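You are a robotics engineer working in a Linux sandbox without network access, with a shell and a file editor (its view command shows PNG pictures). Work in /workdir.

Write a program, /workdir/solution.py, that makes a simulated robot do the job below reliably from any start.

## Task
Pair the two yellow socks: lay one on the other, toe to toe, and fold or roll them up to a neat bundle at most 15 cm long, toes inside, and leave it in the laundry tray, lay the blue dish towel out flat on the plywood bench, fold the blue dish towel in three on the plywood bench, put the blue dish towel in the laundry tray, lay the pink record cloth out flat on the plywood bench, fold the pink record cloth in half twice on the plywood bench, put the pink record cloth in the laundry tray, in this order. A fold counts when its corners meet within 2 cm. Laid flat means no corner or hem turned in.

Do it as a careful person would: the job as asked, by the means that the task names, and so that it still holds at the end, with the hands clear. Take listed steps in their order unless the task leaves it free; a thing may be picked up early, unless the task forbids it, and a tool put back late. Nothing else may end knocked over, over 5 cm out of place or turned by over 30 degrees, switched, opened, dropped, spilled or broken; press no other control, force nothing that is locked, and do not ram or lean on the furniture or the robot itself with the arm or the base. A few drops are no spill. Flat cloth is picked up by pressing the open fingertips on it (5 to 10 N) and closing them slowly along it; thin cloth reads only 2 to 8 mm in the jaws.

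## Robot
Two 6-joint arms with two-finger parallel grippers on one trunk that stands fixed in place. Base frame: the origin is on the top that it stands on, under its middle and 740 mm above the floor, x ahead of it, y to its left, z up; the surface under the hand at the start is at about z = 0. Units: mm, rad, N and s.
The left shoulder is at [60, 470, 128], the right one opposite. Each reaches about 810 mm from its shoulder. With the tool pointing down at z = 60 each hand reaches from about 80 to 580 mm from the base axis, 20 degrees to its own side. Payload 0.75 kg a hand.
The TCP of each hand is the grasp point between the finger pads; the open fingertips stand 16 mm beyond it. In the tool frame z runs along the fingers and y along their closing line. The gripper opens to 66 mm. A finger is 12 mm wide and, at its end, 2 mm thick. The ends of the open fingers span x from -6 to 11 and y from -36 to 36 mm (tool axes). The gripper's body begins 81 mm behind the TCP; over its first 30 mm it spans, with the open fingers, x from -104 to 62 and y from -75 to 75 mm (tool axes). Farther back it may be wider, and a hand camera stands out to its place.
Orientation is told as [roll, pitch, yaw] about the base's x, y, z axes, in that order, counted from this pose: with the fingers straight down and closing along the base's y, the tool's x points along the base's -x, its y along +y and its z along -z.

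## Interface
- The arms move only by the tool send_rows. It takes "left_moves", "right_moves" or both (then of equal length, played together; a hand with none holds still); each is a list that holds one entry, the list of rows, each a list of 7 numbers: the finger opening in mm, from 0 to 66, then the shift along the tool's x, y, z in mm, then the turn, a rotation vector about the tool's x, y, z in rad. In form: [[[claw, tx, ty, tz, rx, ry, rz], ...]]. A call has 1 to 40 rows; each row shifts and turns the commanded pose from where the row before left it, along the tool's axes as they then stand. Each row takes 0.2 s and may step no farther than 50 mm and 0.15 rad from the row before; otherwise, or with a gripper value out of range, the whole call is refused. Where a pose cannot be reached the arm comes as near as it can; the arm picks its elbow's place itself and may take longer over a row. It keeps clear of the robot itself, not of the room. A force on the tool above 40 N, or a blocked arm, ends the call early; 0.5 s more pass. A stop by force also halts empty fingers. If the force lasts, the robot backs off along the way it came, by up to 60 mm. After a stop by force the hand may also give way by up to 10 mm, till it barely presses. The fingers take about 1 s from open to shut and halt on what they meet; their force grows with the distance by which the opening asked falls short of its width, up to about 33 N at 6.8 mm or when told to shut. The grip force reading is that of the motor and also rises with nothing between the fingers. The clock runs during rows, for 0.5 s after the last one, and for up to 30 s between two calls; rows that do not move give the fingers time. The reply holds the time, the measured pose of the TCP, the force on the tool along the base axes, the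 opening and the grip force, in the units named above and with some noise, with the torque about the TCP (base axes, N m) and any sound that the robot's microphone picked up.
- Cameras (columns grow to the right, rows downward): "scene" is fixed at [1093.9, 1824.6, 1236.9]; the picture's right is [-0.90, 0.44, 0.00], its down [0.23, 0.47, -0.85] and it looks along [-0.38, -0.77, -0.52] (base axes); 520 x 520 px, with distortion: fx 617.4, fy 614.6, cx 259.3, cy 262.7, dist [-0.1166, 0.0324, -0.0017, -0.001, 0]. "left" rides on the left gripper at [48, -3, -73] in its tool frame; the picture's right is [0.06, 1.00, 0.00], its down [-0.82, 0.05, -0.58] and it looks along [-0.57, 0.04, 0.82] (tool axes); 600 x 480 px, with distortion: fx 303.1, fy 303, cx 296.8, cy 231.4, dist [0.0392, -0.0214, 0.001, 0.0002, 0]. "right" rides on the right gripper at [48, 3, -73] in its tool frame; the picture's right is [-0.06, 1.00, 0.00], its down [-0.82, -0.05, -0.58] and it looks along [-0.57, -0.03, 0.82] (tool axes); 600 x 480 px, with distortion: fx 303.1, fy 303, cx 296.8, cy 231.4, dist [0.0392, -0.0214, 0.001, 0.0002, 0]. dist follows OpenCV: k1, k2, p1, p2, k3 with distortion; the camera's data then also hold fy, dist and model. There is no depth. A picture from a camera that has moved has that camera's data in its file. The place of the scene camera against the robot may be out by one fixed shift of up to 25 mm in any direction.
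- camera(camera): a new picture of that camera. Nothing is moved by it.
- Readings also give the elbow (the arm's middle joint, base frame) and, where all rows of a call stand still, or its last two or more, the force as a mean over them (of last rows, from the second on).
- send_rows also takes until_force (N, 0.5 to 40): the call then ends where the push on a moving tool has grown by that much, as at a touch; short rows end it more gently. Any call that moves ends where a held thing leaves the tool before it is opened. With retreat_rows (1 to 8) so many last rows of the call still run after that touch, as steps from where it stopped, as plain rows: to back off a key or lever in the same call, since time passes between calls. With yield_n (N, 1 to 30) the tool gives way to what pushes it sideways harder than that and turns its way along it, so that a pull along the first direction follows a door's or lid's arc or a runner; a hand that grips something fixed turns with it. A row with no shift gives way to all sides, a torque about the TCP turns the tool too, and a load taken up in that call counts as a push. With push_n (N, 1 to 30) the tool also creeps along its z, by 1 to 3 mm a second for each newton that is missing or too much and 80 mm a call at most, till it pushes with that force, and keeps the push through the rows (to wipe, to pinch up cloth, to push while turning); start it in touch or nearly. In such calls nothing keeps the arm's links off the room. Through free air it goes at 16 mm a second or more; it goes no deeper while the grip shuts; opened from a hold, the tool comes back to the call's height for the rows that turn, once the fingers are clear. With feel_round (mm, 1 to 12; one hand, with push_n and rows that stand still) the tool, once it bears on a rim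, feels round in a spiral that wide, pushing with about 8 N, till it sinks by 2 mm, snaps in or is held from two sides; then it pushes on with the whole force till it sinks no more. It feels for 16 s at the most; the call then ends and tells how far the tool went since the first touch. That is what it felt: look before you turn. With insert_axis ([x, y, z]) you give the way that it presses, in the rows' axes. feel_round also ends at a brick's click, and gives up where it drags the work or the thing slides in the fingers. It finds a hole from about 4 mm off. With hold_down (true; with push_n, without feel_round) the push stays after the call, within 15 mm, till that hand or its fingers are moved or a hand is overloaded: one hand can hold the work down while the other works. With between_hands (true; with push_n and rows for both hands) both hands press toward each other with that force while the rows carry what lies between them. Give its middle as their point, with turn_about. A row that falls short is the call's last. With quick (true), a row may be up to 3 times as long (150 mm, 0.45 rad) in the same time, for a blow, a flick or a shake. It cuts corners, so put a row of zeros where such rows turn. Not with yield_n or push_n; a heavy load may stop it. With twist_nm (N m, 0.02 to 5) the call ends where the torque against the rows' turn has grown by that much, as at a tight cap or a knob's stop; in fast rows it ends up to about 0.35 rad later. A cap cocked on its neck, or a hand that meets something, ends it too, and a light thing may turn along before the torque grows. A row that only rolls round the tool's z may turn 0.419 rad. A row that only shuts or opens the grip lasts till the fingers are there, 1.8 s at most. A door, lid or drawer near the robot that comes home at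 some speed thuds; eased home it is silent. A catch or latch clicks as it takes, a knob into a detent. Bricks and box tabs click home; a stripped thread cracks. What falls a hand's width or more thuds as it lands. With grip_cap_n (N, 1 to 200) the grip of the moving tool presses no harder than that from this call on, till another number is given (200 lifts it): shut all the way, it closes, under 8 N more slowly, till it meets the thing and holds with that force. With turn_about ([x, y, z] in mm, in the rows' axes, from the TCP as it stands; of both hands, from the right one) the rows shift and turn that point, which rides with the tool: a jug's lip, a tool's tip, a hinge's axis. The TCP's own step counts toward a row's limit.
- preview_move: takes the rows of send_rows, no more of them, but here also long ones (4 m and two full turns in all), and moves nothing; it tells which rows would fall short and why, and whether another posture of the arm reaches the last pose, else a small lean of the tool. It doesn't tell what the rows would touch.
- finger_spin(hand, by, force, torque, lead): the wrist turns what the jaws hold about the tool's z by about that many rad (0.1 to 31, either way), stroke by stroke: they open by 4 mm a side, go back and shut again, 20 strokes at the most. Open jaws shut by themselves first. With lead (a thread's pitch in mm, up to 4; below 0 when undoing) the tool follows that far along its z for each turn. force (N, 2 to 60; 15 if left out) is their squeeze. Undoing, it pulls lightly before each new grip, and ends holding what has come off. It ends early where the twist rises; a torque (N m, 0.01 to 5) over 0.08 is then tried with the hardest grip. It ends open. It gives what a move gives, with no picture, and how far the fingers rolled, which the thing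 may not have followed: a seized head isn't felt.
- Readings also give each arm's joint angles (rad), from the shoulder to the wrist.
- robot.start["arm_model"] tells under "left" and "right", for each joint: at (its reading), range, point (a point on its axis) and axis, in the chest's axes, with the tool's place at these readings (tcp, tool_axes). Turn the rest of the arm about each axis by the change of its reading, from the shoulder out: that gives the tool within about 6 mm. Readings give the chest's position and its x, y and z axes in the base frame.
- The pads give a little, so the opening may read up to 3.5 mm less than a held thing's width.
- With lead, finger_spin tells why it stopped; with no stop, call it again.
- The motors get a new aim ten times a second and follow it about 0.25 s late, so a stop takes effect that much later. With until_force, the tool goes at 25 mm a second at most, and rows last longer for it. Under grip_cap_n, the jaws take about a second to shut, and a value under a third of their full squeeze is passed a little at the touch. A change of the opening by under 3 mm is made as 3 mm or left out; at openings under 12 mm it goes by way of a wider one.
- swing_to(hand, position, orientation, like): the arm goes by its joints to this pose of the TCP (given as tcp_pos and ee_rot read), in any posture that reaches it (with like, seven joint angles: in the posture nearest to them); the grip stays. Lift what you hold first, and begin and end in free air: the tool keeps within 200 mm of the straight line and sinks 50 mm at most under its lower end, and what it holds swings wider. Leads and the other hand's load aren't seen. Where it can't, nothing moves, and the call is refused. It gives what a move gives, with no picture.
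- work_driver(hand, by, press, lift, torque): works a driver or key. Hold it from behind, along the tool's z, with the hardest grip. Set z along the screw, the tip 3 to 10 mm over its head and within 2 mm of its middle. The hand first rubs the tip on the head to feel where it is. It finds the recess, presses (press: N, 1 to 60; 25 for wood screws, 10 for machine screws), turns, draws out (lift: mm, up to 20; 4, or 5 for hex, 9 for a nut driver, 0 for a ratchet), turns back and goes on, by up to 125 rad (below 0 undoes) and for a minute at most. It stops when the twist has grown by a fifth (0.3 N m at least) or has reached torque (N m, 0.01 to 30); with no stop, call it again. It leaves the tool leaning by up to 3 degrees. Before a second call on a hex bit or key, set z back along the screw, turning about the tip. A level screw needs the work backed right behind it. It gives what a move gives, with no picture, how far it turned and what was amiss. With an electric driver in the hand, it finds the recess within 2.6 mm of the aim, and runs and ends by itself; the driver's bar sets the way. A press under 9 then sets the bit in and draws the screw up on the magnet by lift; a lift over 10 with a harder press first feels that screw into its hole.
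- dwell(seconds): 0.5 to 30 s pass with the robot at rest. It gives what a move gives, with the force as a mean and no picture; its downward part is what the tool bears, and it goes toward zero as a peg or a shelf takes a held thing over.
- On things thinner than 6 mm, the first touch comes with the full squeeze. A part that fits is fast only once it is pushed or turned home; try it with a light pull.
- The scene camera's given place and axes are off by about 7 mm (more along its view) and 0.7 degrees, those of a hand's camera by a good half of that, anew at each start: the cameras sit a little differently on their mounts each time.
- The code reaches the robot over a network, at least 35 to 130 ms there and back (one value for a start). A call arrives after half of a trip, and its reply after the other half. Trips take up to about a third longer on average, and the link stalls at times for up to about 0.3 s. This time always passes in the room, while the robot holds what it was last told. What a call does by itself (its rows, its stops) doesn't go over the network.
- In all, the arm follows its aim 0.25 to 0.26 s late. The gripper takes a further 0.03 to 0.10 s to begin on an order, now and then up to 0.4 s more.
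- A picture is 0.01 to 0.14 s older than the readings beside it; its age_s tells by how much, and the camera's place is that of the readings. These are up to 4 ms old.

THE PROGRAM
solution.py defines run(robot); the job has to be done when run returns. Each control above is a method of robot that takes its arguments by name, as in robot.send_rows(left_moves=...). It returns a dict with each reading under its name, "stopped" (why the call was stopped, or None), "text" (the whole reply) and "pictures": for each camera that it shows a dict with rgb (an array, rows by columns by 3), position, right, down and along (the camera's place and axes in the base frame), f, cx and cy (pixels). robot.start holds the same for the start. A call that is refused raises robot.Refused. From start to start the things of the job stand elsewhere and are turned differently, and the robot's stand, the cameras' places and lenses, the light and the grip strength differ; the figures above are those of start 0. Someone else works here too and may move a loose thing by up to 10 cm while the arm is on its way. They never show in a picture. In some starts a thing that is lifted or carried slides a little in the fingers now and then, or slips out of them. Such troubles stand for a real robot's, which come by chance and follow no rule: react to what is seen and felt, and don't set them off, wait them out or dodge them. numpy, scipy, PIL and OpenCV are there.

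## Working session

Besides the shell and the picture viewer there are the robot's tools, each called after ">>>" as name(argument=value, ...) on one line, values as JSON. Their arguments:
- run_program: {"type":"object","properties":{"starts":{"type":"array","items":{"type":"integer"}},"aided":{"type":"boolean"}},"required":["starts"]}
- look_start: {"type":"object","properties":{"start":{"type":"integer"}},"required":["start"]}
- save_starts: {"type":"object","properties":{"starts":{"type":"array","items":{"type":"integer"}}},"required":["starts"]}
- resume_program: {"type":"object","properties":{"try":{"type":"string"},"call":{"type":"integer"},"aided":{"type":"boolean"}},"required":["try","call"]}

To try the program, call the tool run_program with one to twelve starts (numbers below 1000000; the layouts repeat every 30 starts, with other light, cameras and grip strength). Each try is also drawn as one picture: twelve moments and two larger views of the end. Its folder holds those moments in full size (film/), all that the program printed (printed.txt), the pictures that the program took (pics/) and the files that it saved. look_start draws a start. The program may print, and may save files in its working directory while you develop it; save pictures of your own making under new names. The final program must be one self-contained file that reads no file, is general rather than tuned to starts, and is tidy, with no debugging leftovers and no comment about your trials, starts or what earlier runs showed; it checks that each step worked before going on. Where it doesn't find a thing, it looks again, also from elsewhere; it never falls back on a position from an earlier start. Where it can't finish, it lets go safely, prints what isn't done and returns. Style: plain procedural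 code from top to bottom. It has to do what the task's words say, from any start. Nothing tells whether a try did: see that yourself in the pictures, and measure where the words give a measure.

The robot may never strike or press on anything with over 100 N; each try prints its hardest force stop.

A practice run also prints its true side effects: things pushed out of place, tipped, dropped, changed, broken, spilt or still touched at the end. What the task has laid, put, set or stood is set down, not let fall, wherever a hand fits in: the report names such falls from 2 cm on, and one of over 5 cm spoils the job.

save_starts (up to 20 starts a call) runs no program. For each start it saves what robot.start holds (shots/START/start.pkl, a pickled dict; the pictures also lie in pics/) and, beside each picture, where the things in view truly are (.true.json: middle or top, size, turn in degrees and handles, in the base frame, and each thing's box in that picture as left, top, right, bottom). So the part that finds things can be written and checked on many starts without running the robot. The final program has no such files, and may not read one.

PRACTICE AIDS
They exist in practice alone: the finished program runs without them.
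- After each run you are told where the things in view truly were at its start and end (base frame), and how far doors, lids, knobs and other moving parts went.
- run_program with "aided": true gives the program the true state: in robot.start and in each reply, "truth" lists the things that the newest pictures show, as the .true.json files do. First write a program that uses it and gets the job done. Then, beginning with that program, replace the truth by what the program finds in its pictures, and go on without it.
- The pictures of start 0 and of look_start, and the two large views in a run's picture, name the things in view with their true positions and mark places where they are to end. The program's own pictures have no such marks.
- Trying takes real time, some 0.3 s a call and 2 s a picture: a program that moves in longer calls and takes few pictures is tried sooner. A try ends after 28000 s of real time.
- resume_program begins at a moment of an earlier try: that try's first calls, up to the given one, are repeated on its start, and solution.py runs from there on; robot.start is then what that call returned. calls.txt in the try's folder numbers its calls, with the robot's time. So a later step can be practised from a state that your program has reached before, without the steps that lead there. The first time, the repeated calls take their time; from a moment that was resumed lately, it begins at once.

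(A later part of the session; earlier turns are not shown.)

>>> run_program(starts=[1110,1112,1114,1116,1118,1120,1124,1126,1128,1130,1135,1137], aided=true)

```text
start 1110: the program ran to its end; ended at 481 s after 349 calls; force stops 1, the hardest at 47 N; side effects: none; picture: runs/046_start1110/film.png
truly, at the start (base frame, mm): wash tray top [488.0, 440.0, 4.0], turned 85.0 degrees; yellow sock middle [526.0, 7.0, 3.0], its own corners (two of the hem, then the upper outer ends) [[625.0, -149.0, 7.0], [449.0, -27.0, 2.0], [474.0, 195.0, 3.0], [548.0, 182.0, 6.0]], the middle of its top edge [546.0, -15.0, 3.0], 100% lying open; yellow sock middle [224.0, 130.0, 14.0], its own corners (two of the hem, then the upper outer ends) [[176.0, 158.0, 8.0], [275.0, 104.0, 1.0], [292.0, 151.0, 2.0], [279.0, 89.0, 13.0]], the middle of its top edge [192.0, 120.0, 22.0], 37% lying open; blue dish towel middle [578.0, -303.0, 24.0], its own corners [[550.0, -447.0, 1.0], [510.0, -336.0, 1.0], [518.0, -180.0, 1.0], [544.0, -315.0, 45.0]], 21% lying open; plywood bench top [310.0, 50.0, 0.0], turned 90.0 degrees; pink record cloth middle [371.0, -283.0, 16.0], its own corners [[416.0, -369.0, 1.0], [390.0, -295.0, 1.0], [405.0, -178.0, 1.0], [388.0, -298.0, 36.0]], 28% lying open; laundry tray middle [488.0, 440.0, 18.0], turned 85.0 degrees
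truly, at the end (base frame, mm): wash tray top [474.0, 434.0, 4.0], turned 85.0 degrees; yellow sock middle [558.0, 503.0, 15.0], its own corners (two of the hem, then the upper outer ends) [[615.0, 490.0, 5.0], [533.0, 511.0, 23.0], [509.0, 460.0, 6.0], [521.0, 509.0, 5.0]], the middle of its top edge [591.0, 525.0, 13.0], 37% lying open; yellow sock middle [567.0, 518.0, 38.0], its own corners (two of the hem, then the upper outer ends) [[505.0, 489.0, 39.0], [604.0, 543.0, 7.0], [563.0, 544.0, 6.0], [616.0, 560.0, 7.0]], the middle of its top edge [561.0, 497.0, 37.0], 34% lying open; blue dish towel middle [426.0, -97.0, 3.0], its own corners [[451.0, 106.0, 5.0], [328.0, 103.0, 14.0], [295.0, -294.0, 1.0], [511.0, -301.0, 5.0]], 77% lying open; plywood bench top [310.0, 50.0, 0.0], turned 90.0 degrees; pink record cloth middle [296.0, -429.0, 17.0], its own corners [[250.0, -502.0, 1.0], [370.0, -414.0, 1.0], [344.0, -425.0, 3.0], [306.0, -445.0, 41.0]], 24% lying open; laundry tray middle [474.0, 434.0, 18.0], turned 85.0 degrees
crashed, see log

start 1112: the program ran to its end; ended at 482 s after 336 calls; force stops 0; side effects: none; picture: runs/046_start1112/film.png
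truly, at the start (base frame, mm): wash tray top [403.0, 449.0, 4.0], turned 88.0 degrees; yellow sock middle [574.0, 43.0, 3.0], its own corners (two of the hem, then the upper outer ends) [[477.0, -115.0, 6.0], [652.0, 10.0, 2.0], [621.0, 232.0, 3.0], [547.0, 217.0, 6.0]], the middle of its top edge [555.0, 20.0, 2.0], 100% lying open; yellow sock middle [216.0, 204.0, 14.0], its own corners (two of the hem, then the upper outer ends) [[177.0, 242.0, 8.0], [259.0, 167.0, 1.0], [287.0, 208.0, 2.0], [260.0, 151.0, 13.0]], the middle of its top edge [182.0, 202.0, 22.0], 38% lying open; blue dish towel middle [578.0, -303.0, 24.0], its own corners [[550.0, -447.0, 1.0], [510.0, -336.0, 1.0], [518.0, -180.0, 1.0], [544.0, -315.0, 45.0]], 21% lying open; plywood bench top [310.0, 50.0, 0.0], turned 90.0 degrees; pink record cloth middle [297.0, -268.0, 14.0], its own corners [[346.0, -355.0, 1.0], [317.0, -284.0, 1.0], [329.0, -150.0, 1.0], [301.0, -263.0, 36.0]], 27% lying open; laundry tray middle [403.0, 449.0, 18.0], turned 88.0 degrees
truly, at the end (base frame, mm): wash tray top [397.0, 448.0, 4.0], turned 87.0 degrees; yellow sock middle [460.0, 520.0, 20.0], its own corners (two of the hem, then the upper outer ends) [[492.0, 478.0, 6.0], [524.0, 547.0, 7.0], [444.0, 536.0, 5.0], [430.0, 475.0, 8.0]], the middle of its top edge [462.0, 488.0, 30.0], 31% lying open; yellow sock middle [495.0, 531.0, 35.0], its own corners (two of the hem, then the upper outer ends) [[441.0, 543.0, 47.0], [535.0, 554.0, 9.0], [497.0, 574.0, 6.0], [560.0, 554.0, 9.0]], the middle of its top edge [476.0, 506.0, 43.0], 31% lying open; blue dish towel middle [311.0, 439.0, 6.0], its own corners [[383.0, 577.0, 5.0], [377.0, 306.0, 5.0], [241.0, 300.0, 7.0], [245.0, 577.0, 11.0]],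 35% lying open; plywood bench top [310.0, 50.0, 0.0], turned 90.0 degrees; pink record cloth middle [291.0, -436.0, 18.0], its own corners [[269.0, -515.0, 1.0], [355.0, -454.0, 3.0], [370.0, -385.0, 1.0], [274.0, -435.0, 29.0]], 24% lying open; laundry tray middle [397.0, 448.0, 18.0], turned 87.0 degrees; winder parts board middle [305.0, 440.0, -309.0], turned 90.0 degrees
crashed, see log

start 1114: the program ran to its end; ended at 480 s after 333 calls; force stops 0; side effects: none; picture: runs/046_start1114/film.png
truly, at the start (base frame, mm): wash tray top [386.0, 456.0, 4.0], turned 91.0 degrees; yellow sock middle [575.0, 12.0, 3.0], its own corners (two of the hem, then the upper outer ends) [[501.0, -158.0, 6.0], [657.0, -9.0, 2.0], [594.0, 206.0, 2.0], [523.0, 180.0, 6.0]], the middle of its top edge [559.0, -14.0, 3.0], 100% lying open; yellow sock middle [182.0, 181.0, 14.0], its own corners (two of the hem, then the upper outer ends) [[131.0, 202.0, 7.0], [237.0, 165.0, 1.0], [246.0, 214.0, 2.0], [244.0, 151.0, 13.0]], the middle of its top edge [153.0, 166.0, 22.0], 39% lying open; blue dish towel middle [578.0, -303.0, 24.0], its own corners [[550.0, -447.0, 1.0], [510.0, -336.0, 1.0], [518.0, -180.0, 1.0], [544.0, -315.0, 45.0]], 21% lying open; plywood bench top [310.0, 50.0, 0.0], turned 90.0 degrees; pink record cloth middle [335.0, -289.0, 14.0], its own corners [[418.0, -360.0, 1.0], [374.0, -311.0, 1.0], [328.0, -147.0, 1.0], [316.0, -234.0, 29.0]], 32% lying open; laundry tray middle [386.0, 456.0, 18.0], turned 91.0 degrees; teal mailer left inner wall middle [300.0, -428.0, -168.0], turned to 0.0 degrees (shut 90.0, open 0.0); teal mailer left outer wall middle [300.0, -363.0, -168.0], turned to -0.0 degrees (shut 90.0,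 open 0.0)
truly, at the end (base frame, mm): wash tray top [386.0, 456.0, 4.0], turned 91.0 degrees; yellow sock middle [452.0, 550.0, 19.0], its own corners (two of the hem, then the upper outer ends) [[447.0, 496.0, 7.0], [506.0, 557.0, 5.0], [430.0, 562.0, 5.0], [413.0, 513.0, 10.0]], the middle of its top edge [451.0, 556.0, 40.0], 33% lying open; yellow sock middle [480.0, 539.0, 40.0], its own corners (two of the hem, then the upper outer ends) [[459.0, 534.0, 33.0], [509.0, 573.0, 21.0], [463.0, 598.0, 43.0], [521.0, 588.0, 20.0]], the middle of its top edge [471.0, 525.0, 30.0], 29% lying open; blue dish towel middle [400.0, -122.0, 7.0], its own corners [[460.0, -253.0, 1.0], [508.0, -301.0, 1.0], [240.0, -123.0, 1.0], [299.0, 3.0, 1.0]], 64% lying open; plywood bench top [310.0, 50.0, 0.0], turned 90.0 degrees; pink record cloth middle [293.0, -433.0, 17.0], its own corners [[352.0, -433.0, 1.0], [318.0, -435.0, 5.0], [282.0, -371.0, 3.0], [231.0, -414.0, 1.0]], 24% lying open; teal mailer left outer wall middle [300.0, -363.0, -168.0], turned to -0.0 degrees (shut 90.0, open 0.0); laundry tray middle [386.0, 456.0, 18.0], turned 91.0 degrees; teal mailer left inner wall middle [300.0, -428.0, -168.0], turned to 0.0 degrees (shut 90.0, open 0.0)
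truly, parts that move: teal mailer left inner wall turns from 90 (shut) to 0 (open) degrees: 0 at the start, 0 to 0 on the way, 0 at the end; teal mailer left outer wall turns from 90 (shut) to 0 (open) degrees: -0 at the start, -0 to -0 on the way, -0 at the end
crashed, see log

start 1116: the program ran to its end; ended at 482 s after 343 calls; force stops 1, the hardest at 40 N; side effects: none; picture: runs/046_start1116/film.png
truly, at the start (base frame, mm): wash tray top [464.0, 410.0, 4.0], turned 85.0 degrees; yellow sock middle [526.0, 46.0, 3.0], its own corners (two of the hem, then the upper outer ends) [[635.0, 196.0, 6.0], [452.0, 85.0, 2.0], [464.0, -139.0, 3.0], [539.0, -130.0, 6.0]], the middle of its top edge [548.0, 67.0, 2.0], 100% lying open; yellow sock middle [158.0, 211.0, 14.0], its own corners (two of the hem, then the upper outer ends) [[106.0, 230.0, 7.0], [214.0, 196.0, 1.0], [221.0, 246.0, 2.0], [221.0, 182.0, 13.0]], the middle of its top edge [129.0, 195.0, 22.0], 38% lying open; blue dish towel middle [578.0, -303.0, 24.0], its own corners [[550.0, -447.0, 1.0], [510.0, -336.0, 1.0], [518.0, -180.0, 1.0], [544.0, -315.0, 45.0]], 21% lying open; plywood bench top [310.0, 50.0, 0.0], turned 90.0 degrees; pink record cloth middle [339.0, -301.0, 15.0], its own corners [[437.0, -355.0, 1.0], [380.0, -302.0, 1.0], [311.0, -188.0, 1.0], [304.0, -273.0, 19.0]], 33% lying open; laundry tray middle [464.0, 410.0, 18.0], turned 85.0 degrees
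truly, at the end (base frame, mm): wash tray top [464.0, 410.0, 4.0], turned 85.0 degrees; yellow sock middle [567.0, 484.0, 17.0], its own corners (two of the hem, then the upper outer ends) [[573.0, 490.0, 14.0], [491.0, 462.0, 11.0], [558.0, 505.0, 5.0], [620.0, 490.0, 13.0]], the middle of its top edge [575.0, 485.0, 27.0], 44% lying open; yellow sock middle [561.0, 493.0, 41.0], its own corners (two of the hem, then the upper outer ends) [[513.0, 476.0, 27.0], [597.0, 516.0, 31.0], [546.0, 517.0, 29.0], [601.0, 529.0, 40.0]], the middle of its top edge [565.0, 474.0, 39.0], 26% lying open; blue dish towel middle [510.0, 8.0, 3.0], its own corners [[448.0, -133.0, 3.0], [433.0, 134.0, 1.0], [569.0, 150.0, 3.0], [584.0, -114.0, 9.0]], 34% lying open; plywood bench top [310.0, 50.0, 0.0], turned 90.0 degrees; pink record cloth middle [295.0, -426.0, 19.0], its own corners [[396.0, -462.0, 1.0], [359.0, -401.0, 1.0], [237.0, -318.0, 1.0], [192.0, -426.0, 28.0]], 27% lying open; laundry tray middle [464.0, 410.0, 18.0], turned 85.0 degrees
crashed, see log

start 1118: the program ran to its end; ended at 481 s after 357 calls; force stops 0; side effects: none; picture: runs/046_start1118/film.png
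truly, at the start (base frame, mm): wash tray top [498.0, 444.0, 4.0], turned 82.0 degrees; yellow sock middle [575.0, 54.0, 3.0], its own corners (two of the hem, then the upper outer ends) [[493.0, -112.0, 6.0], [656.0, 28.0, 2.0], [605.0, 247.0, 3.0], [533.0, 225.0, 6.0]], the middle of its top edge [558.0, 29.0, 2.0], 100% lying open; yellow sock middle [221.0, 157.0, 14.0], its own corners (two of the hem, then the upper outer ends) [[169.0, 176.0, 7.0], [277.0, 142.0, 1.0], [284.0, 191.0, 2.0], [284.0, 128.0, 13.0]], the middle of its top edge [192.0, 141.0, 22.0], 39% lying open; blue dish towel middle [583.0, -303.0, 19.0], its own corners [[546.0, -450.0, 1.0], [510.0, -330.0, 1.0], [512.0, -191.0, 1.0], [546.0, -299.0, 18.0]], 23% lying open; plywood bench top [310.0, 50.0, 0.0], turned 90.0 degrees; pink record cloth middle [355.0, -306.0, 18.0], its own corners [[434.0, -377.0, 1.0], [378.0, -320.0, 1.0], [396.0, -221.0, 1.0], [389.0, -297.0, 25.0]], 26% lying open; laundry tray middle [498.0, 444.0, 18.0], turned 82.0 degrees
truly, at the end (base frame, mm): yellow sock middle [567.0, 511.0, 19.0], its own corners (two of the hem, then the upper outer ends) [[580.0, 452.0, 5.0], [617.0, 559.0, 6.0], [556.0, 515.0, 6.0], [521.0, 481.0, 12.0]], the middle of its top edge [591.0, 510.0, 39.0], 34% lying open; yellow sock middle [600.0, 516.0, 43.0], its own corners (two of the hem, then the upper outer ends) [[586.0, 520.0, 35.0], [621.0, 542.0, 16.0], [585.0, 561.0, 31.0], [635.0, 554.0, 13.0]], the middle of its top edge [594.0, 498.0, 38.0], 26% lying open; blue dish towel middle [388.0, 0.0, 1.0], its own corners [[593.0, -138.0, 5.0], [596.0, 133.0, 1.0], [185.0, 143.0, 1.0], [181.0, -126.0, 3.0]], 98% lying open; plywood bench top [310.0, 50.0, 0.0],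 turned 90.0 degrees; pink record cloth middle [292.0, -426.0, 15.0], its own corners [[366.0, -492.0, 1.0], [315.0, -440.0, 1.0], [352.0, -404.0, 13.0], [324.0, -436.0, 42.0]], 24% lying open; laundry tray middle [498.0, 444.0, 18.0], turned 82.0 degrees
crashed, see log

start 1120: the program ran to its end; ended at 481 s after 350 calls; force stops 0; side effects: none; picture: runs/046_start1120/film.png
truly, at the start (base frame, mm): wash tray top [456.0, 435.0, 4.0], turned 86.0 degrees; yellow sock middle [525.0, 50.0, 3.0], its own corners (two of the hem, then the upper outer ends) [[597.0, -121.0, 6.0], [443.0, 30.0, 2.0], [507.0, 245.0, 3.0], [578.0, 218.0, 6.0]], the middle of its top edge [540.0, 25.0, 2.0], 100% lying open; yellow sock middle [237.0, 147.0, 14.0], its own corners (two of the hem, then the upper outer ends) [[184.0, 162.0, 8.0], [293.0, 135.0, 1.0], [298.0, 185.0, 2.0], [301.0, 122.0, 13.0]], the middle of its top edge [209.0, 130.0, 22.0], 38% lying open; blue dish towel middle [583.0, -313.0, 23.0], its own corners [[538.0, -447.0, 11.0], [513.0, -333.0, 1.0], [519.0, -211.0, 1.0], [560.0, -325.0, 29.0]], 22% lying open; plywood bench top [310.0, 50.0, 0.0], turned 90.0 degrees; pink record cloth middle [363.0, -304.0, 16.0], its own corners [[433.0, -381.0, 1.0], [389.0, -321.0, 1.0], [408.0, -197.0, 1.0], [407.0, -308.0, 18.0]], 29% lying open; laundry tray middle [456.0, 435.0, 18.0], turned 86.0 degrees
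truly, at the end (base frame, mm): wash tray top [449.0, 435.0, 4.0], turned 88.0 degrees; yellow sock middle [537.0, 526.0, 13.0], its own corners (two of the hem, then the upper outer ends) [[601.0, 525.0, 5.0], [522.0, 498.0, 14.0], [482.0, 506.0, 6.0], [523.0, 517.0, 8.0]], the middle of its top edge [575.0, 550.0, 13.0], 40% lying open; yellow sock middle [551.0, 522.0, 38.0], its own corners (two of the hem, then the upper outer ends) [[504.0, 497.0, 33.0], [585.0, 545.0, 20.0], [540.0, 549.0, 22.0], [590.0, 567.0, 21.0]], the middle of its top edge [552.0, 496.0, 25.0], 31% lying open; blue dish towel middle [358.0, 421.0, 7.0], its own corners [[428.0, 286.0, 5.0], [416.0, 559.0, 7.0], [290.0, 559.0, 17.0], [296.0, 292.0, 26.0]], 34% lying open; plywood bench top [310.0, 50.0, 0.0], turned 90.0 degrees; pink record cloth middle [283.0, -456.0, 16.0], its own corners [[312.0, -509.0, 1.0], [368.0, -452.0, 1.0], [300.0, -408.0, 1.0], [328.0, -446.0, 44.0]], 19% lying open
crashed, see log

start 1124: the program ran to its end; ended at 480 s after 345 calls; force stops 0; side effects: wash dish is still touched; picture: runs/046_start1124/film.png
truly, at the start (base frame, mm): wash tray top [458.0, 423.0, 4.0], turned 85.0 degrees; yellow sock middle [315.0, 43.0, 3.0], its own corners (two of the hem, then the upper outer ends) [[398.0, 209.0, 6.0], [234.0, 68.0, 2.0], [285.0, -150.0, 3.0], [358.0, -128.0, 6.0]], the middle of its top edge [332.0, 68.0, 2.0], 100% lying open; yellow sock middle [174.0, 229.0, 14.0], its own corners (two of the hem, then the upper outer ends) [[120.0, 243.0, 8.0], [230.0, 218.0, 1.0], [233.0, 268.0, 2.0], [238.0, 205.0, 13.0]], the middle of its top edge [145.0, 211.0, 22.0], 38% lying open; blue dish towel middle [578.0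, -303.0, 24.0], its own corners [[550.0, -447.0, 1.0], [510.0, -336.0, 1.0], [518.0, -180.0, 1.0], [544.0, -315.0, 45.0]], 21% lying open; plywood bench top [310.0, 50.0, 0.0], turned 90.0 degrees; pink record cloth middle [284.0, -319.0, 14.0], its own corners [[351.0, -399.0, 1.0], [307.0, -339.0, 1.0], [303.0, -169.0, 1.0], [323.0, -340.0, 29.0]], 33% lying open; laundry tray middle [458.0, 423.0, 18.0], turned 85.0 degrees
truly, at the end (base frame, mm): yellow sock middle [554.0, 506.0, 15.0], its own corners (two of the hem, then the upper outer ends) [[501.0, 473.0, 6.0], [543.0, 502.0, 31.0], [552.0, 455.0, 11.0], [565.0, 505.0, 9.0]], the middle of its top edge [570.0, 526.0, 8.0], 42% lying open; yellow sock middle [531.0, 469.0, 28.0], its own corners (two of the hem, then the upper outer ends) [[516.0, 437.0, 11.0], [568.0, 508.0, 33.0], [517.0, 530.0, 37.0], [580.0, 513.0, 42.0]], the middle of its top edge [528.0, 438.0, 29.0], 34% lying open; blue dish towel middle [393.0, -11.0, 3.0], its own corners [[235.0, -147.0, 1.0], [220.0, 89.0, 2.0], [587.0, 140.0, 5.0], [584.0, -123.0, 19.0]], 93% lying open; plywood bench top [310.0, 50.0, 0.0], turned 90.0 degrees; pink record cloth middle [283.0, -413.0, 16.0], its own corners [[306.0, -492.0, 1.0], [282.0, -389.0, 1.0], [261.0, -325.0, 13.0], [304.0, -474.0, 36.0]], 21% lying open; laundry tray middle [452.0, 415.0, 18.0], turned 86.0 degrees
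crashed, see log

start 1126: the program ran to its end; ended at 481 s after 375 calls; force stops 1, the hardest at 40 N; side effects: none; picture: runs/046_start1126/film.png
truly, at the start (base frame, mm): wash tray top [498.0, 415.0, 4.0], turned 84.0 degrees; yellow sock middle [364.0, 32.0, 3.0], its own corners (two of the hem, then the upper outer ends) [[268.0, -127.0, 6.0], [443.0, 0.0, 2.0], [410.0, 221.0, 3.0], [336.0, 206.0, 6.0]], the middle of its top edge [345.0, 9.0, 2.0], 100% lying open; yellow sock middle [199.0, 202.0, 14.0], its own corners (two of the hem, then the upper outer ends) [[144.0, 209.0, 8.0], [256.0, 199.0, 1.0], [253.0, 249.0, 2.0], [266.0, 187.0, 13.0]], the middle of its top edge [173.0, 180.0, 22.0], 38% lying open; blue dish towel middle [578.0, -303.0, 24.0], its own corners [[550.0, -447.0, 1.0], [510.0, -336.0, 1.0], [518.0, -180.0, 1.0], [544.0, -315.0, 45.0]], 21% lying open; plywood bench top [310.0, 50.0, 0.0], turned 90.0 degrees; pink record cloth middle [296.0, -242.0, 15.0], its own corners [[339.0, -341.0, 1.0], [327.0, -261.0, 1.0], [354.0, -147.0, 1.0], [307.0, -230.0, 23.0]], 33% lying open; laundry tray middle [498.0, 415.0, 18.0], turned 84.0 degrees
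truly, at the end (base frame, mm): wash tray top [498.0, 415.0, 4.0], turned 84.0 degrees; yellow sock middle [580.0, 488.0, 16.0], its own corners (two of the hem, then the upper outer ends) [[622.0, 449.0, 5.0], [601.0, 544.0, 23.0], [560.0, 503.0, 5.0], [547.0, 453.0, 6.0]], the middle of its top edge [587.0, 461.0, 26.0], 36% lying open; yellow sock middle [599.0, 480.0, 42.0], its own corners (two of the hem, then the upper outer ends) [[578.0, 488.0, 34.0], [625.0, 515.0, 19.0], [574.0, 525.0, 29.0], [638.0, 523.0, 22.0]], the middle of its top edge [596.0, 472.0, 31.0], 28% lying open; blue dish towel middle [426.0, 14.0, 3.0], its own corners [[267.0, -133.0, 1.0], [288.0, 138.0, 3.0], [534.0, 156.0, 14.0], [545.0, -114.0, 13.0]], 80% lying open; plywood bench top [310.0, 50.0, 0.0], turned 90.0 degrees; pink record cloth middle [301.0, -437.0, 17.0], its own corners [[300.0, -470.0, 1.0], [339.0, -506.0, 1.0], [303.0, -338.0, 1.0], [315.0, -410.0, 33.0]], 24% lying open; laundry tray middle [498.0, 415.0, 18.0], turned 84.0 degrees
truly, parts that move: teal mailer left inner wall turns from 90 (shut) to 0 (open) degrees: 0 at the start, 0 to 0 on the way, 0 at the end
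crashed, see log

start 1128: the program ran to its end; ended at 482 s after 366 calls; force stops 0; side effects: wash cloth is still touched; picture: runs/046_start1128/film.png
truly, at the start (base frame, mm): wash tray top [495.0, 410.0, 4.0], turned 98.0 degrees; yellow sock middle [526.0, 14.0, 3.0], its own corners (two of the hem, then the upper outer ends) [[631.0, -139.0, 6.0], [450.0, -22.0, 2.0], [470.0, 201.0, 3.0], [545.0, 189.0, 6.0]], the middle of its top edge [547.0, -8.0, 2.0], 100% lying open; yellow sock middle [197.0, 160.0, 14.0], its own corners (two of the hem, then the upper outer ends) [[147.0, 185.0, 7.0], [249.0, 138.0, 1.0], [263.0, 186.0, 2.0], [255.0, 123.0, 13.0]], the middle of its top edge [165.0, 148.0, 22.0], 38% lying open; blue dish towel middle [578.0, -303.0, 24.0], its own corners [[550.0, -447.0, 1.0], [510.0, -336.0, 1.0], [518.0, -180.0, 1.0], [544.0, -315.0, 45.0]], 21% lying open; plywood bench top [310.0, 50.0, 0.0], turned 90.0 degrees; pink record cloth middle [284.0, -282.0, 13.0], its own corners [[351.0, -362.0, 2.0], [325.0, -302.0, 1.0], [331.0, -169.0, 1.0], [152.0, -254.0, 1.0]], 41% lying open; laundry tray middle [495.0, 410.0, 18.0], turned 98.0 degrees
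truly, at the end (base frame, mm): yellow sock middle [551.0, 494.0, 16.0], its own corners (two of the hem, then the upper outer ends) [[626.0, 478.0, 12.0], [529.0, 532.0, 28.0], [480.0, 475.0, 9.0], [545.0, 500.0, 11.0]], the middle of its top edge [572.0, 512.0, 19.0], 37% lying open; yellow sock middle [576.0, 499.0, 38.0], its own corners (two of the hem, then the upper outer ends) [[515.0, 480.0, 44.0], [599.0, 524.0, 12.0], [558.0, 544.0, 17.0], [618.0, 543.0, 10.0]], the middle of its top edge [568.0, 483.0, 35.0], 32% lying open; blue dish towel middle [409.0, 373.0, 10.0], its own corners [[398.0, 231.0, 5.0], [382.0, 450.0, 5.0], [455.0, 528.0, 15.0], [470.0, 269.0, 20.0]], 36% lying open; plywood bench top [310.0, 50.0, 0.0], turned 90.0 degrees; pink record cloth middle [277.0, 24.0, 8.0], its own corners [[384.0, -107.0, 1.0], [163.0, -98.0, 1.0], [184.0, 162.0, 5.0], [385.0, 150.0, 11.0]], 80% lying open; laundry tray middle [489.0, 398.0, 18.0], turned 97.0 degrees; gear board middle [305.0, 180.0, -311.0], turned 90.0 degrees; ball bearing middle [386.0, 378.0, -301.0], turned 90.0 degrees
crashed, see log

start 1130: the program ran to its end; ended at 482 s after 352 calls; force stops 0; side effects: none; picture: runs/046_start1130/film.png
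truly, at the start (base frame, mm): wash tray top [406.0, 445.0, 4.0], turned 87.0 degrees; yellow sock middle [526.0, 30.0, 3.0], its own corners (two of the hem, then the upper outer ends) [[627.0, -125.0, 6.0], [449.0, -4.0, 2.0], [475.0, 218.0, 3.0], [549.0, 205.0, 6.0]], the middle of its top edge [546.0, 8.0, 2.0], 100% lying open; yellow sock middle [189.0, 231.0, 14.0], its own corners (two of the hem, then the upper outer ends) [[134.0, 237.0, 8.0], [246.0, 229.0, 1.0], [242.0, 278.0, 2.0], [256.0, 217.0, 13.0]], the middle of its top edge [164.0, 209.0, 22.0], 38% lying open; blue dish towel middle [578.0, -303.0, 24.0], its own corners [[550.0, -447.0, 1.0], [510.0, -336.0, 1.0], [518.0, -180.0, 1.0], [544.0, -315.0, 45.0]], 21% lying open; plywood bench top [310.0, 50.0, 0.0], turned 90.0 degrees; pink record cloth middle [326.0, -263.0, 16.0], its own corners [[373.0, -349.0, 1.0], [348.0, -286.0, 1.0], [366.0, -145.0, 1.0], [339.0, -278.0, 33.0]], 29% lying open; laundry tray middle [406.0, 445.0, 18.0], turned 87.0 degrees
truly, at the end (base frame, mm): yellow sock middle [480.0, 523.0, 16.0], its own corners (two of the hem, then the upper outer ends) [[539.0, 498.0, 5.0], [467.0, 508.0, 15.0], [439.0, 495.0, 6.0], [487.0, 530.0, 5.0]], the middle of its top edge [509.0, 533.0, 21.0], 36% lying open; yellow sock middle [496.0, 544.0, 39.0], its own corners (two of the hem, then the upper outer ends) [[483.0, 518.0, 44.0], [507.0, 564.0, 7.0], [467.0, 566.0, 18.0], [519.0, 585.0, 6.0]], the middle of its top edge [497.0, 517.0, 51.0], 28% lying open; blue dish towel middle [319.0, 438.0, 6.0], its own corners [[255.0, 576.0, 18.0], [247.0, 303.0, 8.0], [384.0, 300.0, 7.0], [388.0, 575.0, 5.0]], 35% lying open; plywood bench top [310.0, 50.0, 0.0], turned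 90.0 degrees; pink record cloth middle [392.0, -440.0, 1.0], its own corners [[452.0, -569.0, -12.0], [448.0, -569.0, 9.0], [452.0, -307.0, 1.0], [455.0, -308.0, 1.0]], 51% lying open; laundry tray middle [405.0, 439.0, 18.0], turned 87.0 degrees
crashed, see log

start 1135: the program ran to its end; ended at 481 s after 376 calls; force stops 0; side effects: none; picture: runs/046_start1135/film.png
truly, at the start (base frame, mm): wash tray top [431.0, 454.0, 4.0], turned 84.0 degrees; yellow sock middle [574.0, 12.0, 3.0], its own corners (two of the hem, then the upper outer ends) [[471.0, -141.0, 7.0], [650.0, -24.0, 2.0], [629.0, 199.0, 3.0], [555.0, 187.0, 6.0]], the middle of its top edge [553.0, -10.0, 2.0], 100% lying open; yellow sock middle [218.0, 205.0, 14.0], its own corners (two of the hem, then the upper outer ends) [[176.0, 241.0, 8.0], [264.0, 171.0, 1.0], [289.0, 214.0, 2.0], [266.0, 155.0, 13.0]], the middle of its top edge [185.0, 201.0, 22.0], 38% lying open; blue dish towel middle [578.0, -303.0, 24.0], its own corners [[550.0, -447.0, 1.0], [510.0, -336.0, 1.0], [518.0, -180.0, 1.0], [544.0, -315.0, 45.0]], 21% lying open; plywood bench top [310.0, 50.0, 0.0], turned 90.0 degrees; pink record cloth middle [333.0, -305.0, 16.0], its own corners [[415.0, -371.0, 1.0], [369.0, -303.0, 1.0], [332.0, -212.0, 1.0], [334.0, -292.0, 18.0]], 30% lying open; laundry tray middle [431.0, 454.0, 18.0], turned 84.0 degrees
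truly, at the end (base frame, mm): yellow sock middle [491.0, 517.0, 17.0], its own corners (two of the hem, then the upper outer ends) [[491.0, 471.0, 5.0], [553.0, 543.0, 5.0], [448.0, 507.0, 6.0], [474.0, 456.0, 9.0]], the middle of its top edge [489.0, 488.0, 45.0], 36% lying open; yellow sock middle [520.0, 526.0, 37.0], its own corners (two of the hem, then the upper outer ends) [[463.0, 481.0, 41.0], [558.0, 560.0, 6.0], [533.0, 567.0, 8.0], [576.0, 569.0, 8.0]], the middle of its top edge [512.0, 506.0, 44.0], 36% lying open; blue dish towel middle [335.0, 453.0, 6.0], its own corners [[282.0, 596.0, 16.0], [255.0, 328.0, 16.0], [389.0, 310.0, 5.0], [413.0, 582.0, 10.0]], 35% lying open; plywood bench top [310.0, 50.0, 0.0], turned 90.0 degrees; pink record cloth middle [208.0, 14.0, 13.0], its own corners [[265.0, -67.0, 1.0], [244.0, -117.0, 1.0], [182.0, 14.0, 2.0], [264.0, 93.0, 1.0]], 30% lying open; laundry tray middle [422.0, 452.0, 18.0], turned 85.0 degrees
crashed, see log

start 1137: the program ran to its end; ended at 481 s after 338 calls; force stops 0; side effects: wash sock2 is still touched; picture: runs/046_start1137/film.png
truly, at the start (base frame, mm): wash tray top [448.0, 449.0, 4.0], turned 95.0 degrees; yellow sock middle [575.0, 59.0, 3.0], its own corners (two of the hem, then the upper outer ends) [[497.0, -109.0, 6.0], [657.0, 37.0, 2.0], [599.0, 253.0, 3.0], [527.0, 229.0, 6.0]], the middle of its top edge [559.0, 34.0, 2.0], 100% lying open; yellow sock middle [168.0, 214.0, 14.0], its own corners (two of the hem, then the upper outer ends) [[116.0, 233.0, 7.0], [224.0, 199.0, 1.0], [231.0, 248.0, 2.0], [231.0, 185.0, 13.0]], the middle of its top edge [139.0, 198.0, 22.0], 39% lying open; blue dish towel middle [578.0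, -306.0, 26.0], its own corners [[551.0, -448.0, 1.0], [502.0, -323.0, 8.0], [533.0, -172.0, 1.0], [632.0, -308.0, 29.0]], 19% lying open; plywood bench top [310.0, 50.0, 0.0], turned 90.0 degrees; pink record cloth middle [342.0, -310.0, 13.0], its own corners [[441.0, -368.0, 1.0], [381.0, -304.0, 1.0], [336.0, -202.0, 1.0], [289.0, -309.0, 16.0]], 37% lying open; laundry tray middle [448.0, 449.0, 18.0], turned 95.0 degrees; teal mailer left inner wall middle [300.0, -428.0, -168.0], turned to 0.0 degrees (shut 90.0, open 0.0)
truly, at the end (base frame, mm): wash tray top [412.0, -29.0, 4.0], turned 92.0 degrees; yellow sock middle [465.0, 48.0, 19.0], its own corners (two of the hem, then the upper outer ends) [[459.0, -4.0, 5.0], [533.0, 57.0, 5.0], [463.0, 62.0, 5.0], [440.0, 24.0, 5.0]], the middle of its top edge [478.0, 14.0, 47.0], 38% lying open; yellow sock middle [497.0, 65.0, 37.0], its own corners (two of the hem, then the upper outer ends) [[477.0, 61.0, 34.0], [522.0, 86.0, 5.0], [485.0, 102.0, 12.0], [542.0, 93.0, 6.0]], the middle of its top edge [489.0, 48.0, 37.0], 28% lying open; blue dish towel middle [325.0, -41.0, 7.0], its own corners [[257.0, -179.0, 12.0], [251.0, 93.0, 8.0], [386.0, 101.0, 5.0], [404.0, -170.0, 10.0]], 35% lying open; plywood bench top [310.0, 50.0, 0.0], turned 90.0 degrees; pink record cloth middle [291.0, -406.0, 19.0], its own corners [[319.0, -455.0, 1.0], [350.0, -423.0, 1.0], [271.0, -304.0, 1.0], [289.0, -444.0, 1.0]], 23% lying open; laundry tray middle [412.0, -29.0, 18.0], turned 92.0 degrees; teal mailer left inner wall middle [300.0, -428.0, -168.0], turned to 0.0 degrees (shut 90.0, open 0.0)
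truly, parts that move: teal mailer left inner wall turns from 90 (shut) to 0 (open) degrees: 0 at the start, 0 to 0 on the way, 0 at the end
crashed, see log
```

```bash
cd /workdir/dev; python3 tl.py 046 | grep -v "  gap \|  skew\|pulled" | cut -c1-150
```

```text
== start1110
  flat t=64.3..211.3 .22 .31 .34 .50 .78 1.02
    fold | v32 t223 diag 3 sides [274, 276, 325, 344] z [1, 1, 6, 1] top 37
    size [140.2 288.86] fill 0.96 | v35 t238 [[224,-144,1],[212,135,1],[346,146,13],[340,-126,7]] top 23
    overhang -411 [02 1. ] | v40 t249 [[224,-144,1],[212,135,1],[346,146,13],[340,-126,7]] top 23
    overhang 27 [-02 1. ] | v43 t265 [[453,-579,-16],[434,-305,1],[567,-291,11],[568,-563,5]] top 23
    overhang 27 [-01 1. ] | v49 t289 [[453,-579,-16],[434,-305,1],[567,-291,11],[568,-563,5]] top 23
    gripped [ 1.87  3.39  2.4  -0.02 -0.02  0.02] 3.0/32.8
    scooped | v49 t297 [[461,-588,-2],[433,-311,1],[566,-294,11],[573,-566,6]] top 23
    landed | v49 t306 [[280,-200,22],[266,21,5],[381,91,12],[393,-180,15]] top 28
    size [140.54 1562] fill 0.93 | v54 t329 [[328,289,22],[340,511,5],[463,565,12],[442,295,14]] top 28
  flat t=329.3..478.8 .18 .20 .48 .58 .86 .80
    crashed SystemError: time cap

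== start1112
  flat t=74.8..338.1 .22 .37 .41 .44 .95 .92 .93 .92 1.02
    fold | v47 t349 diag 15 sides [270, 277, 350, 351] z [1, 1, 1, 2] top 36
    size [1418 277.54] fill 0.98 | v50 t366 [[546,147,1],[571,-123,1],[435,-143,2],[411,132,4]] top 19
    overhang -419 [-0.11 0.99] | v55 t378 [[546,147,1],[571,-123,1],[435,-143,2],[411,132,4]] top 19
    overhang 21 [-05 1. ] | v58 t392 [[567,-294,1],[576,-562,-13],[442,-579,-9],[432,-304,4]] top 16
    overhang 24 [-03 1. ] | v61 t402 [[569,-297,1],[575,-563,-14],[440,-577,-14],[433,-306,5]] top 15
    overhang 24 [-03 1. ] | v67 t428 [[569,-297,1],[575,-563,-14],[440,-577,-14],[433,-306,5]] top 15
    gripped [ 1.78  1.64  4.17 -0.02 -0.01  0.02] 3.3/11.7
    scooped | v67 t437 [[568,-297,1],[578,-569,-9],[449,-585,-3],[432,-309,4]] top 14
    landed | v67 t446 [[372,93,5],[380,-178,5],[244,-190,7],[234,86,11]] top 15
    size [139.88 280.23] fill 0.99 | v72 t471 [[383,577,5],[377,306,5],[241,300,7],[245,577,11]] top 15
    crashed SystemError: time cap

== start1114
  flat t=75.2..478.4 .21 .45 .54 .56 .60 .49 .43 .49 .49 .47 .55 .66 .63 .64
    crashed SystemError: time cap

== start1116
  flat t=73.1..437.1 .21 .52 .73 .83 .72 .70 .39 .36 .53 .74 1.03 1.01 1.01
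    fold | v62 t462 diag 14 sides [268, 271, 345, 352] z [1, 1, 6, 6] top 38
    size [1411 274.6 ] fill 0.99 | v65 t478 [[448,-133,3],[433,134,1],[569,150,3],[584,-114,9]] top 17
    crashed SystemError: time cap

== start1118
  flat t=75.2..360.9 .24 .46 .44 .46 .59 .57 .54 .64 .96 .97
    fold | v55 t389 diag 11 sides [264, 271, 345, 350] z [3, 6, 1, 1] top 37
    size [169.33 280.86] fill 0.97 | v57 t403 [[336,-123,3],[310,149,7],[142,133,1],[168,-130,1]] top 10
  flat t=403.7..461.4 .42 .80 1.00
    crashed SystemError: time cap

== start1120
  flat t=80.1..302.6 .23 .36 .37 .44 .93 .98 .98 1.00
    fold | v46 t314 diag 23 sides [269, 271, 332, 347] z [1, 17, 1, 14] top 40
    size [139.69 271.24] fill 0.98 | v49 t330 [[561,-131,1],[592,137,6],[459,156,5],[430,-107,17]] top 17
    overhang -426 [0.15 0.99] | v54 t342 [[561,-131,1],[592,137,6],[459,156,5],[430,-107,17]] top 17
    overhang 19 [04 1. ] | v57 t357 [[562,-571,-14],[571,-307,7],[438,-295,4],[429,-568,12]] top 14
    overhang 25 [-01 1. ] | v59 t365 [[574,-568,-22],[569,-309,7],[436,-305,5],[440,-578,-1]] top 13
    overhang 25 [-01 1. ] | v65 t390 [[574,-568,-22],[569,-309,7],[436,-305,5],[440,-578,-1]] top 13
    gripped [ 0.82  0.09  3.32 -0.02 -0.    0.02] 2.6/33.0
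    scooped | v65 t399 [[576,-582,-12],[569,-312,8],[436,-309,4],[443,-582,13]] top 13
    landed | v65 t407 [[404,-178,5],[374,95,7],[249,85,17],[273,-180,27]] top 27
    size [145.74 2826] fill 0.97 | v70 t431 [[428,286,5],[416,559,7],[290,559,17],[296,292,26]] top 26
    done b 441.5
  flat t=448.2..476.7 .19 .28
    crashed SystemError: time cap

== start1124
  flat t=79.6..236.5 .21 .54 .63 1.01 1.03 1.03
    fold | v40 t261 diag 5 sides [271, 273, 338, 349] z [2, 1, 5, 17] top 39
    size [144. 280.] fill 0.97 | v43 t277 [[439,-133,3],[443,140,13],[567,137,6],[573,-133,11]] top 21
    overhang -416 [01 1. ] | v48 t288 [[439,-133,3],[443,140,13],[567,137,6],[573,-133,11]] top 21
    overhang 29 [01 1. ] | v51 t304 [[445,-573,-3],[453,-300,14],[577,-303,5],[579,-576,-4]] top 20
    overhang 29 [0. 1.] | v57 t328 [[445,-573,-3],[453,-300,14],[577,-303,5],[579,-576,-4]] top 20
    gripped [ 1.11  3.51  1.93 -0.03 -0.01  0.02] 2.9/21.0
    scooped | v57 t337 [[449,-578,-2],[453,-305,14],[578,-308,5],[581,-582,3]] top 20
    landed | v57 t345 [[246,-182,8],[239,89,8],[382,86,9],[381,-186,16]] top 25
    size [157.28 289.59] fill 0.94 | v62 t369 [[289,286,8],[313,556,8],[455,536,9],[423,266,16]] top 25
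  flat t=376.6..475.3 .39 .33 .71 .97
    crashed SystemError: time cap

== start1126
  flat t=76.3..234.4 .22 .60 .66 .77 .94 .97 .98
    fold | v40 t247 diag 15 sides [269, 273, 342, 345] z [1, 1, 5, 1] top 39
    size [151.68 296.12] fill 0.88 | v43 t262 [[436,-132,9],[434,138,1],[577,161,4],[566,-102,1]] top 23
  flat t=262.4..399.6 .36 .94 .99 1.00 1.01 1.01
    fold | v74 t440 diag 12 sides [272, 275, 350, 361] z [1, 11, 3, 14] top 39
    size [171.95 274.26] fill 0.97 | v77 t458 [[622,-115,1],[600,159,12],[441,145,22],[457,-118,17]] top 23
  flat t=458.1..458.1 .42
    crashed SystemError: time cap

== start1128
  flat t=73.0..240.9 .22 .40 .71 .89 1.02 1.02 1.02
    fold | v45 t268 diag 24 sides [264, 272, 310, 340] z [1, 1, 5, 12] top 34
    size [137.61 286.95] fill 0.97 | v48 t284 [[211,-145,1],[190,127,1],[311,146,20],[314,-118,16]] top 22
    overhang -411 [-05 1. ] | v53 t295 [[211,-145,1],[190,127,1],[311,146,20],[314,-118,16]] top 22
    overhang 21 [0. 1.] | v56 t313 [[455,-570,-6],[449,-298,1],[571,-286,20],[560,-551,15]] top 23
    overhang 21 [01 1. ] | v59 t323 [[451,-571,-7],[449,-299,1],[571,-288,20],[557,-553,15]] top 23
    overhang 22 [02 1. ] | v65 t348 [[451,-571,-7],[449,-299,1],[571,-288,20],[557,-553,15]] top 23
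    overhang 23 [03 1. ] | v68 t359 [[446,-571,-7],[449,-299,1],[571,-292,20],[551,-555,14]] top 23
    gripped [ 3.5   2.23  3.5  -0.02 -0.01  0.01] 3.2/13.8
    scooped | v68 t368 [[456,-579,-5],[447,-307,1],[569,-296,20],[559,-559,17]] top 23
    landed | v68 t376 [[284,-192,5],[295,27,5],[377,96,15],[361,-163,20]] top 26
    size [145.29 297.92] fill 0.93 | v74 t402 [[398,231,5],[382,450,5],[455,528,15],[470,269,20]] top 26
    done b 412.1
  flat t=418.2..473.4 .23 .66 .99
    crashed SystemError: time cap

== start1130
  flat t=75.3..195.2 .21 .61 .82 1.02 1.01
    fold | v38 t235 diag 0 sides [267, 274, 355, 359] z [10, 1, 9, 1] top 36
    size [139.91 278.44] fill 0.99 | v41 t252 [[438,135,12],[447,-135,4],[584,-129,4],[576,139,1]] top 15
    overhang -417 [-02 1. ] | v46 t263 [[438,135,12],[447,-135,4],[584,-129,4],[576,139,1]] top 15
    overhang 24 [0. 1.] | v49 t277 [[453,-302,12],[453,-572,-8],[590,-571,-9],[590,-301,1]] top 14
    overhang 24 [0. 1.] | v55 t302 [[453,-302,12],[453,-572,-8],[590,-571,-9],[590,-301,1]] top 14
    gripped [-0.31  1.55  1.41 -0.03 -0.01  0.02] 3.2/32.8
    scooped | v55 t311 [[452,-305,12],[458,-578,-1],[592,-575,-3],[590,-303,1]] top 14
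    landed | v55 t319 [[241,94,18],[249,-179,8],[386,-173,7],[373,101,5]] top 18
    size [1406 278.14] fill 0.99 | v60 t343 [[255,576,18],[247,303,8],[384,300,7],[388,575,5]] top 18
    done b 354.1
  flat t=355.4..435.9 .20 .45 .79 1.02
    fold | v78 t444 diag 10 sides [210, 214, 261, 262] z [8, 11, 1, 1] top 36
    size [130.95 270.22] fill 0.99 | v80 t458 pairs [2,-2] [-5,6] z [1, 12, 1, 1] top 14
    overhang -389 [-02 1. ] | v83 t465 pairs [2,-2] [-5,6] z [1, 12, 1, 1] top 14
    overhang 26 [02 1. ] | v86 t479 pairs [3,-1] [-4,0] z [-12, 9, 1, 1] top 13
    fold | v86 t479 pairs [3,-1] [-4,0] z [-12, 9, 1, 1] top 13
    crashed SystemError: time cap

== start1135
  flat t=69.9..188.7 .21 .53 .78 .98 .99
    fold | v42 t226 diag 13 sides [260, 272, 342, 343] z [5, 9, 1, 11] top 39
    size [140. 276.] fill 10 | v45 t242 [[450,143,7],[452,-126,13],[587,-129,1],[584,137,8]] top 15
    overhang -421 [0. 1.] | v50 t253 [[450,143,7],[452,-126,13],[587,-129,1],[584,137,8]] top 15
    overhang 21 [02 1. ] | v53 t268 [[445,-298,7],[445,-570,6],[580,-570,-7],[579,-305,8]] top 15
    overhang 21 [01 1. ] | v56 t278 [[445,-299,7],[446,-571,5],[581,-570,-7],[579,-305,8]] top 15
    overhang 21 [01 1. ] | v62 t303 [[445,-299,7],[446,-571,5],[581,-570,-7],[579,-305,8]] top 15
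    overhang 23 [-0. 1.] | v65 t313 [[445,-299,7],[448,-572,4],[583,-570,-7],[579,-305,8]] top 15
    gripped [ 0.27  2.86 -0.76 -0.02 -0.01  0.02] 3.4/18.1
    scooped | v65 t321 [[444,-302,8],[447,-575,9],[583,-576,-1],[579,-307,8]] top 14
    landed | v65 t330 [[245,97,16],[249,-172,16],[384,-174,5],[377,99,10]] top 18
    size [138.2 279.7] fill 0.99 | v70 t353 [[282,596,16],[255,328,16],[389,310,5],[413,582,10]] top 18
    done b 363.6
  flat t=369.3..478.1 .25 .51 .54 .39 .30
    crashed SystemError: time cap

== start1137
  flat t=79.8..338.4 .19 .51 .60 .69 .95 .58 .52 .65 1.01
    fold | v55 t384 diag 4 sides [267, 271, 346, 350] z [8, 1, 1, 13] top 43
    size [143.1 2787] fill 0.97 | v58 t403 [[482,-131,11],[455,132,3],[592,154,1],[629,-114,7]] top 19
    overhang -425 [-09 1. ] | v63 t416 [[482,-131,11],[455,132,3],[592,154,1],[629,-114,7]] top 19
    overhang 25 [-06 1. ] | v66 t433 [[445,-580,-5],[429,-311,4],[567,-295,1],[591,-569,3]] top 19
    overhang 25 [-06 1. ] | v72 t458 [[445,-580,-5],[429,-311,4],[567,-295,1],[591,-569,3]] top 19
    gripped [ 1.23  3.57  0.56 -0.03 -0.01  0.02] 3.4/13.4
    scooped | v72 t468 [[449,-583,7],[429,-314,4],[567,-296,1],[595,-569,6]] top 19
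    landed | v72 t476 [[257,-179,12],[251,93,8],[386,101,5],[404,-170,10]] top 23
    crashed SystemError: time cap
```

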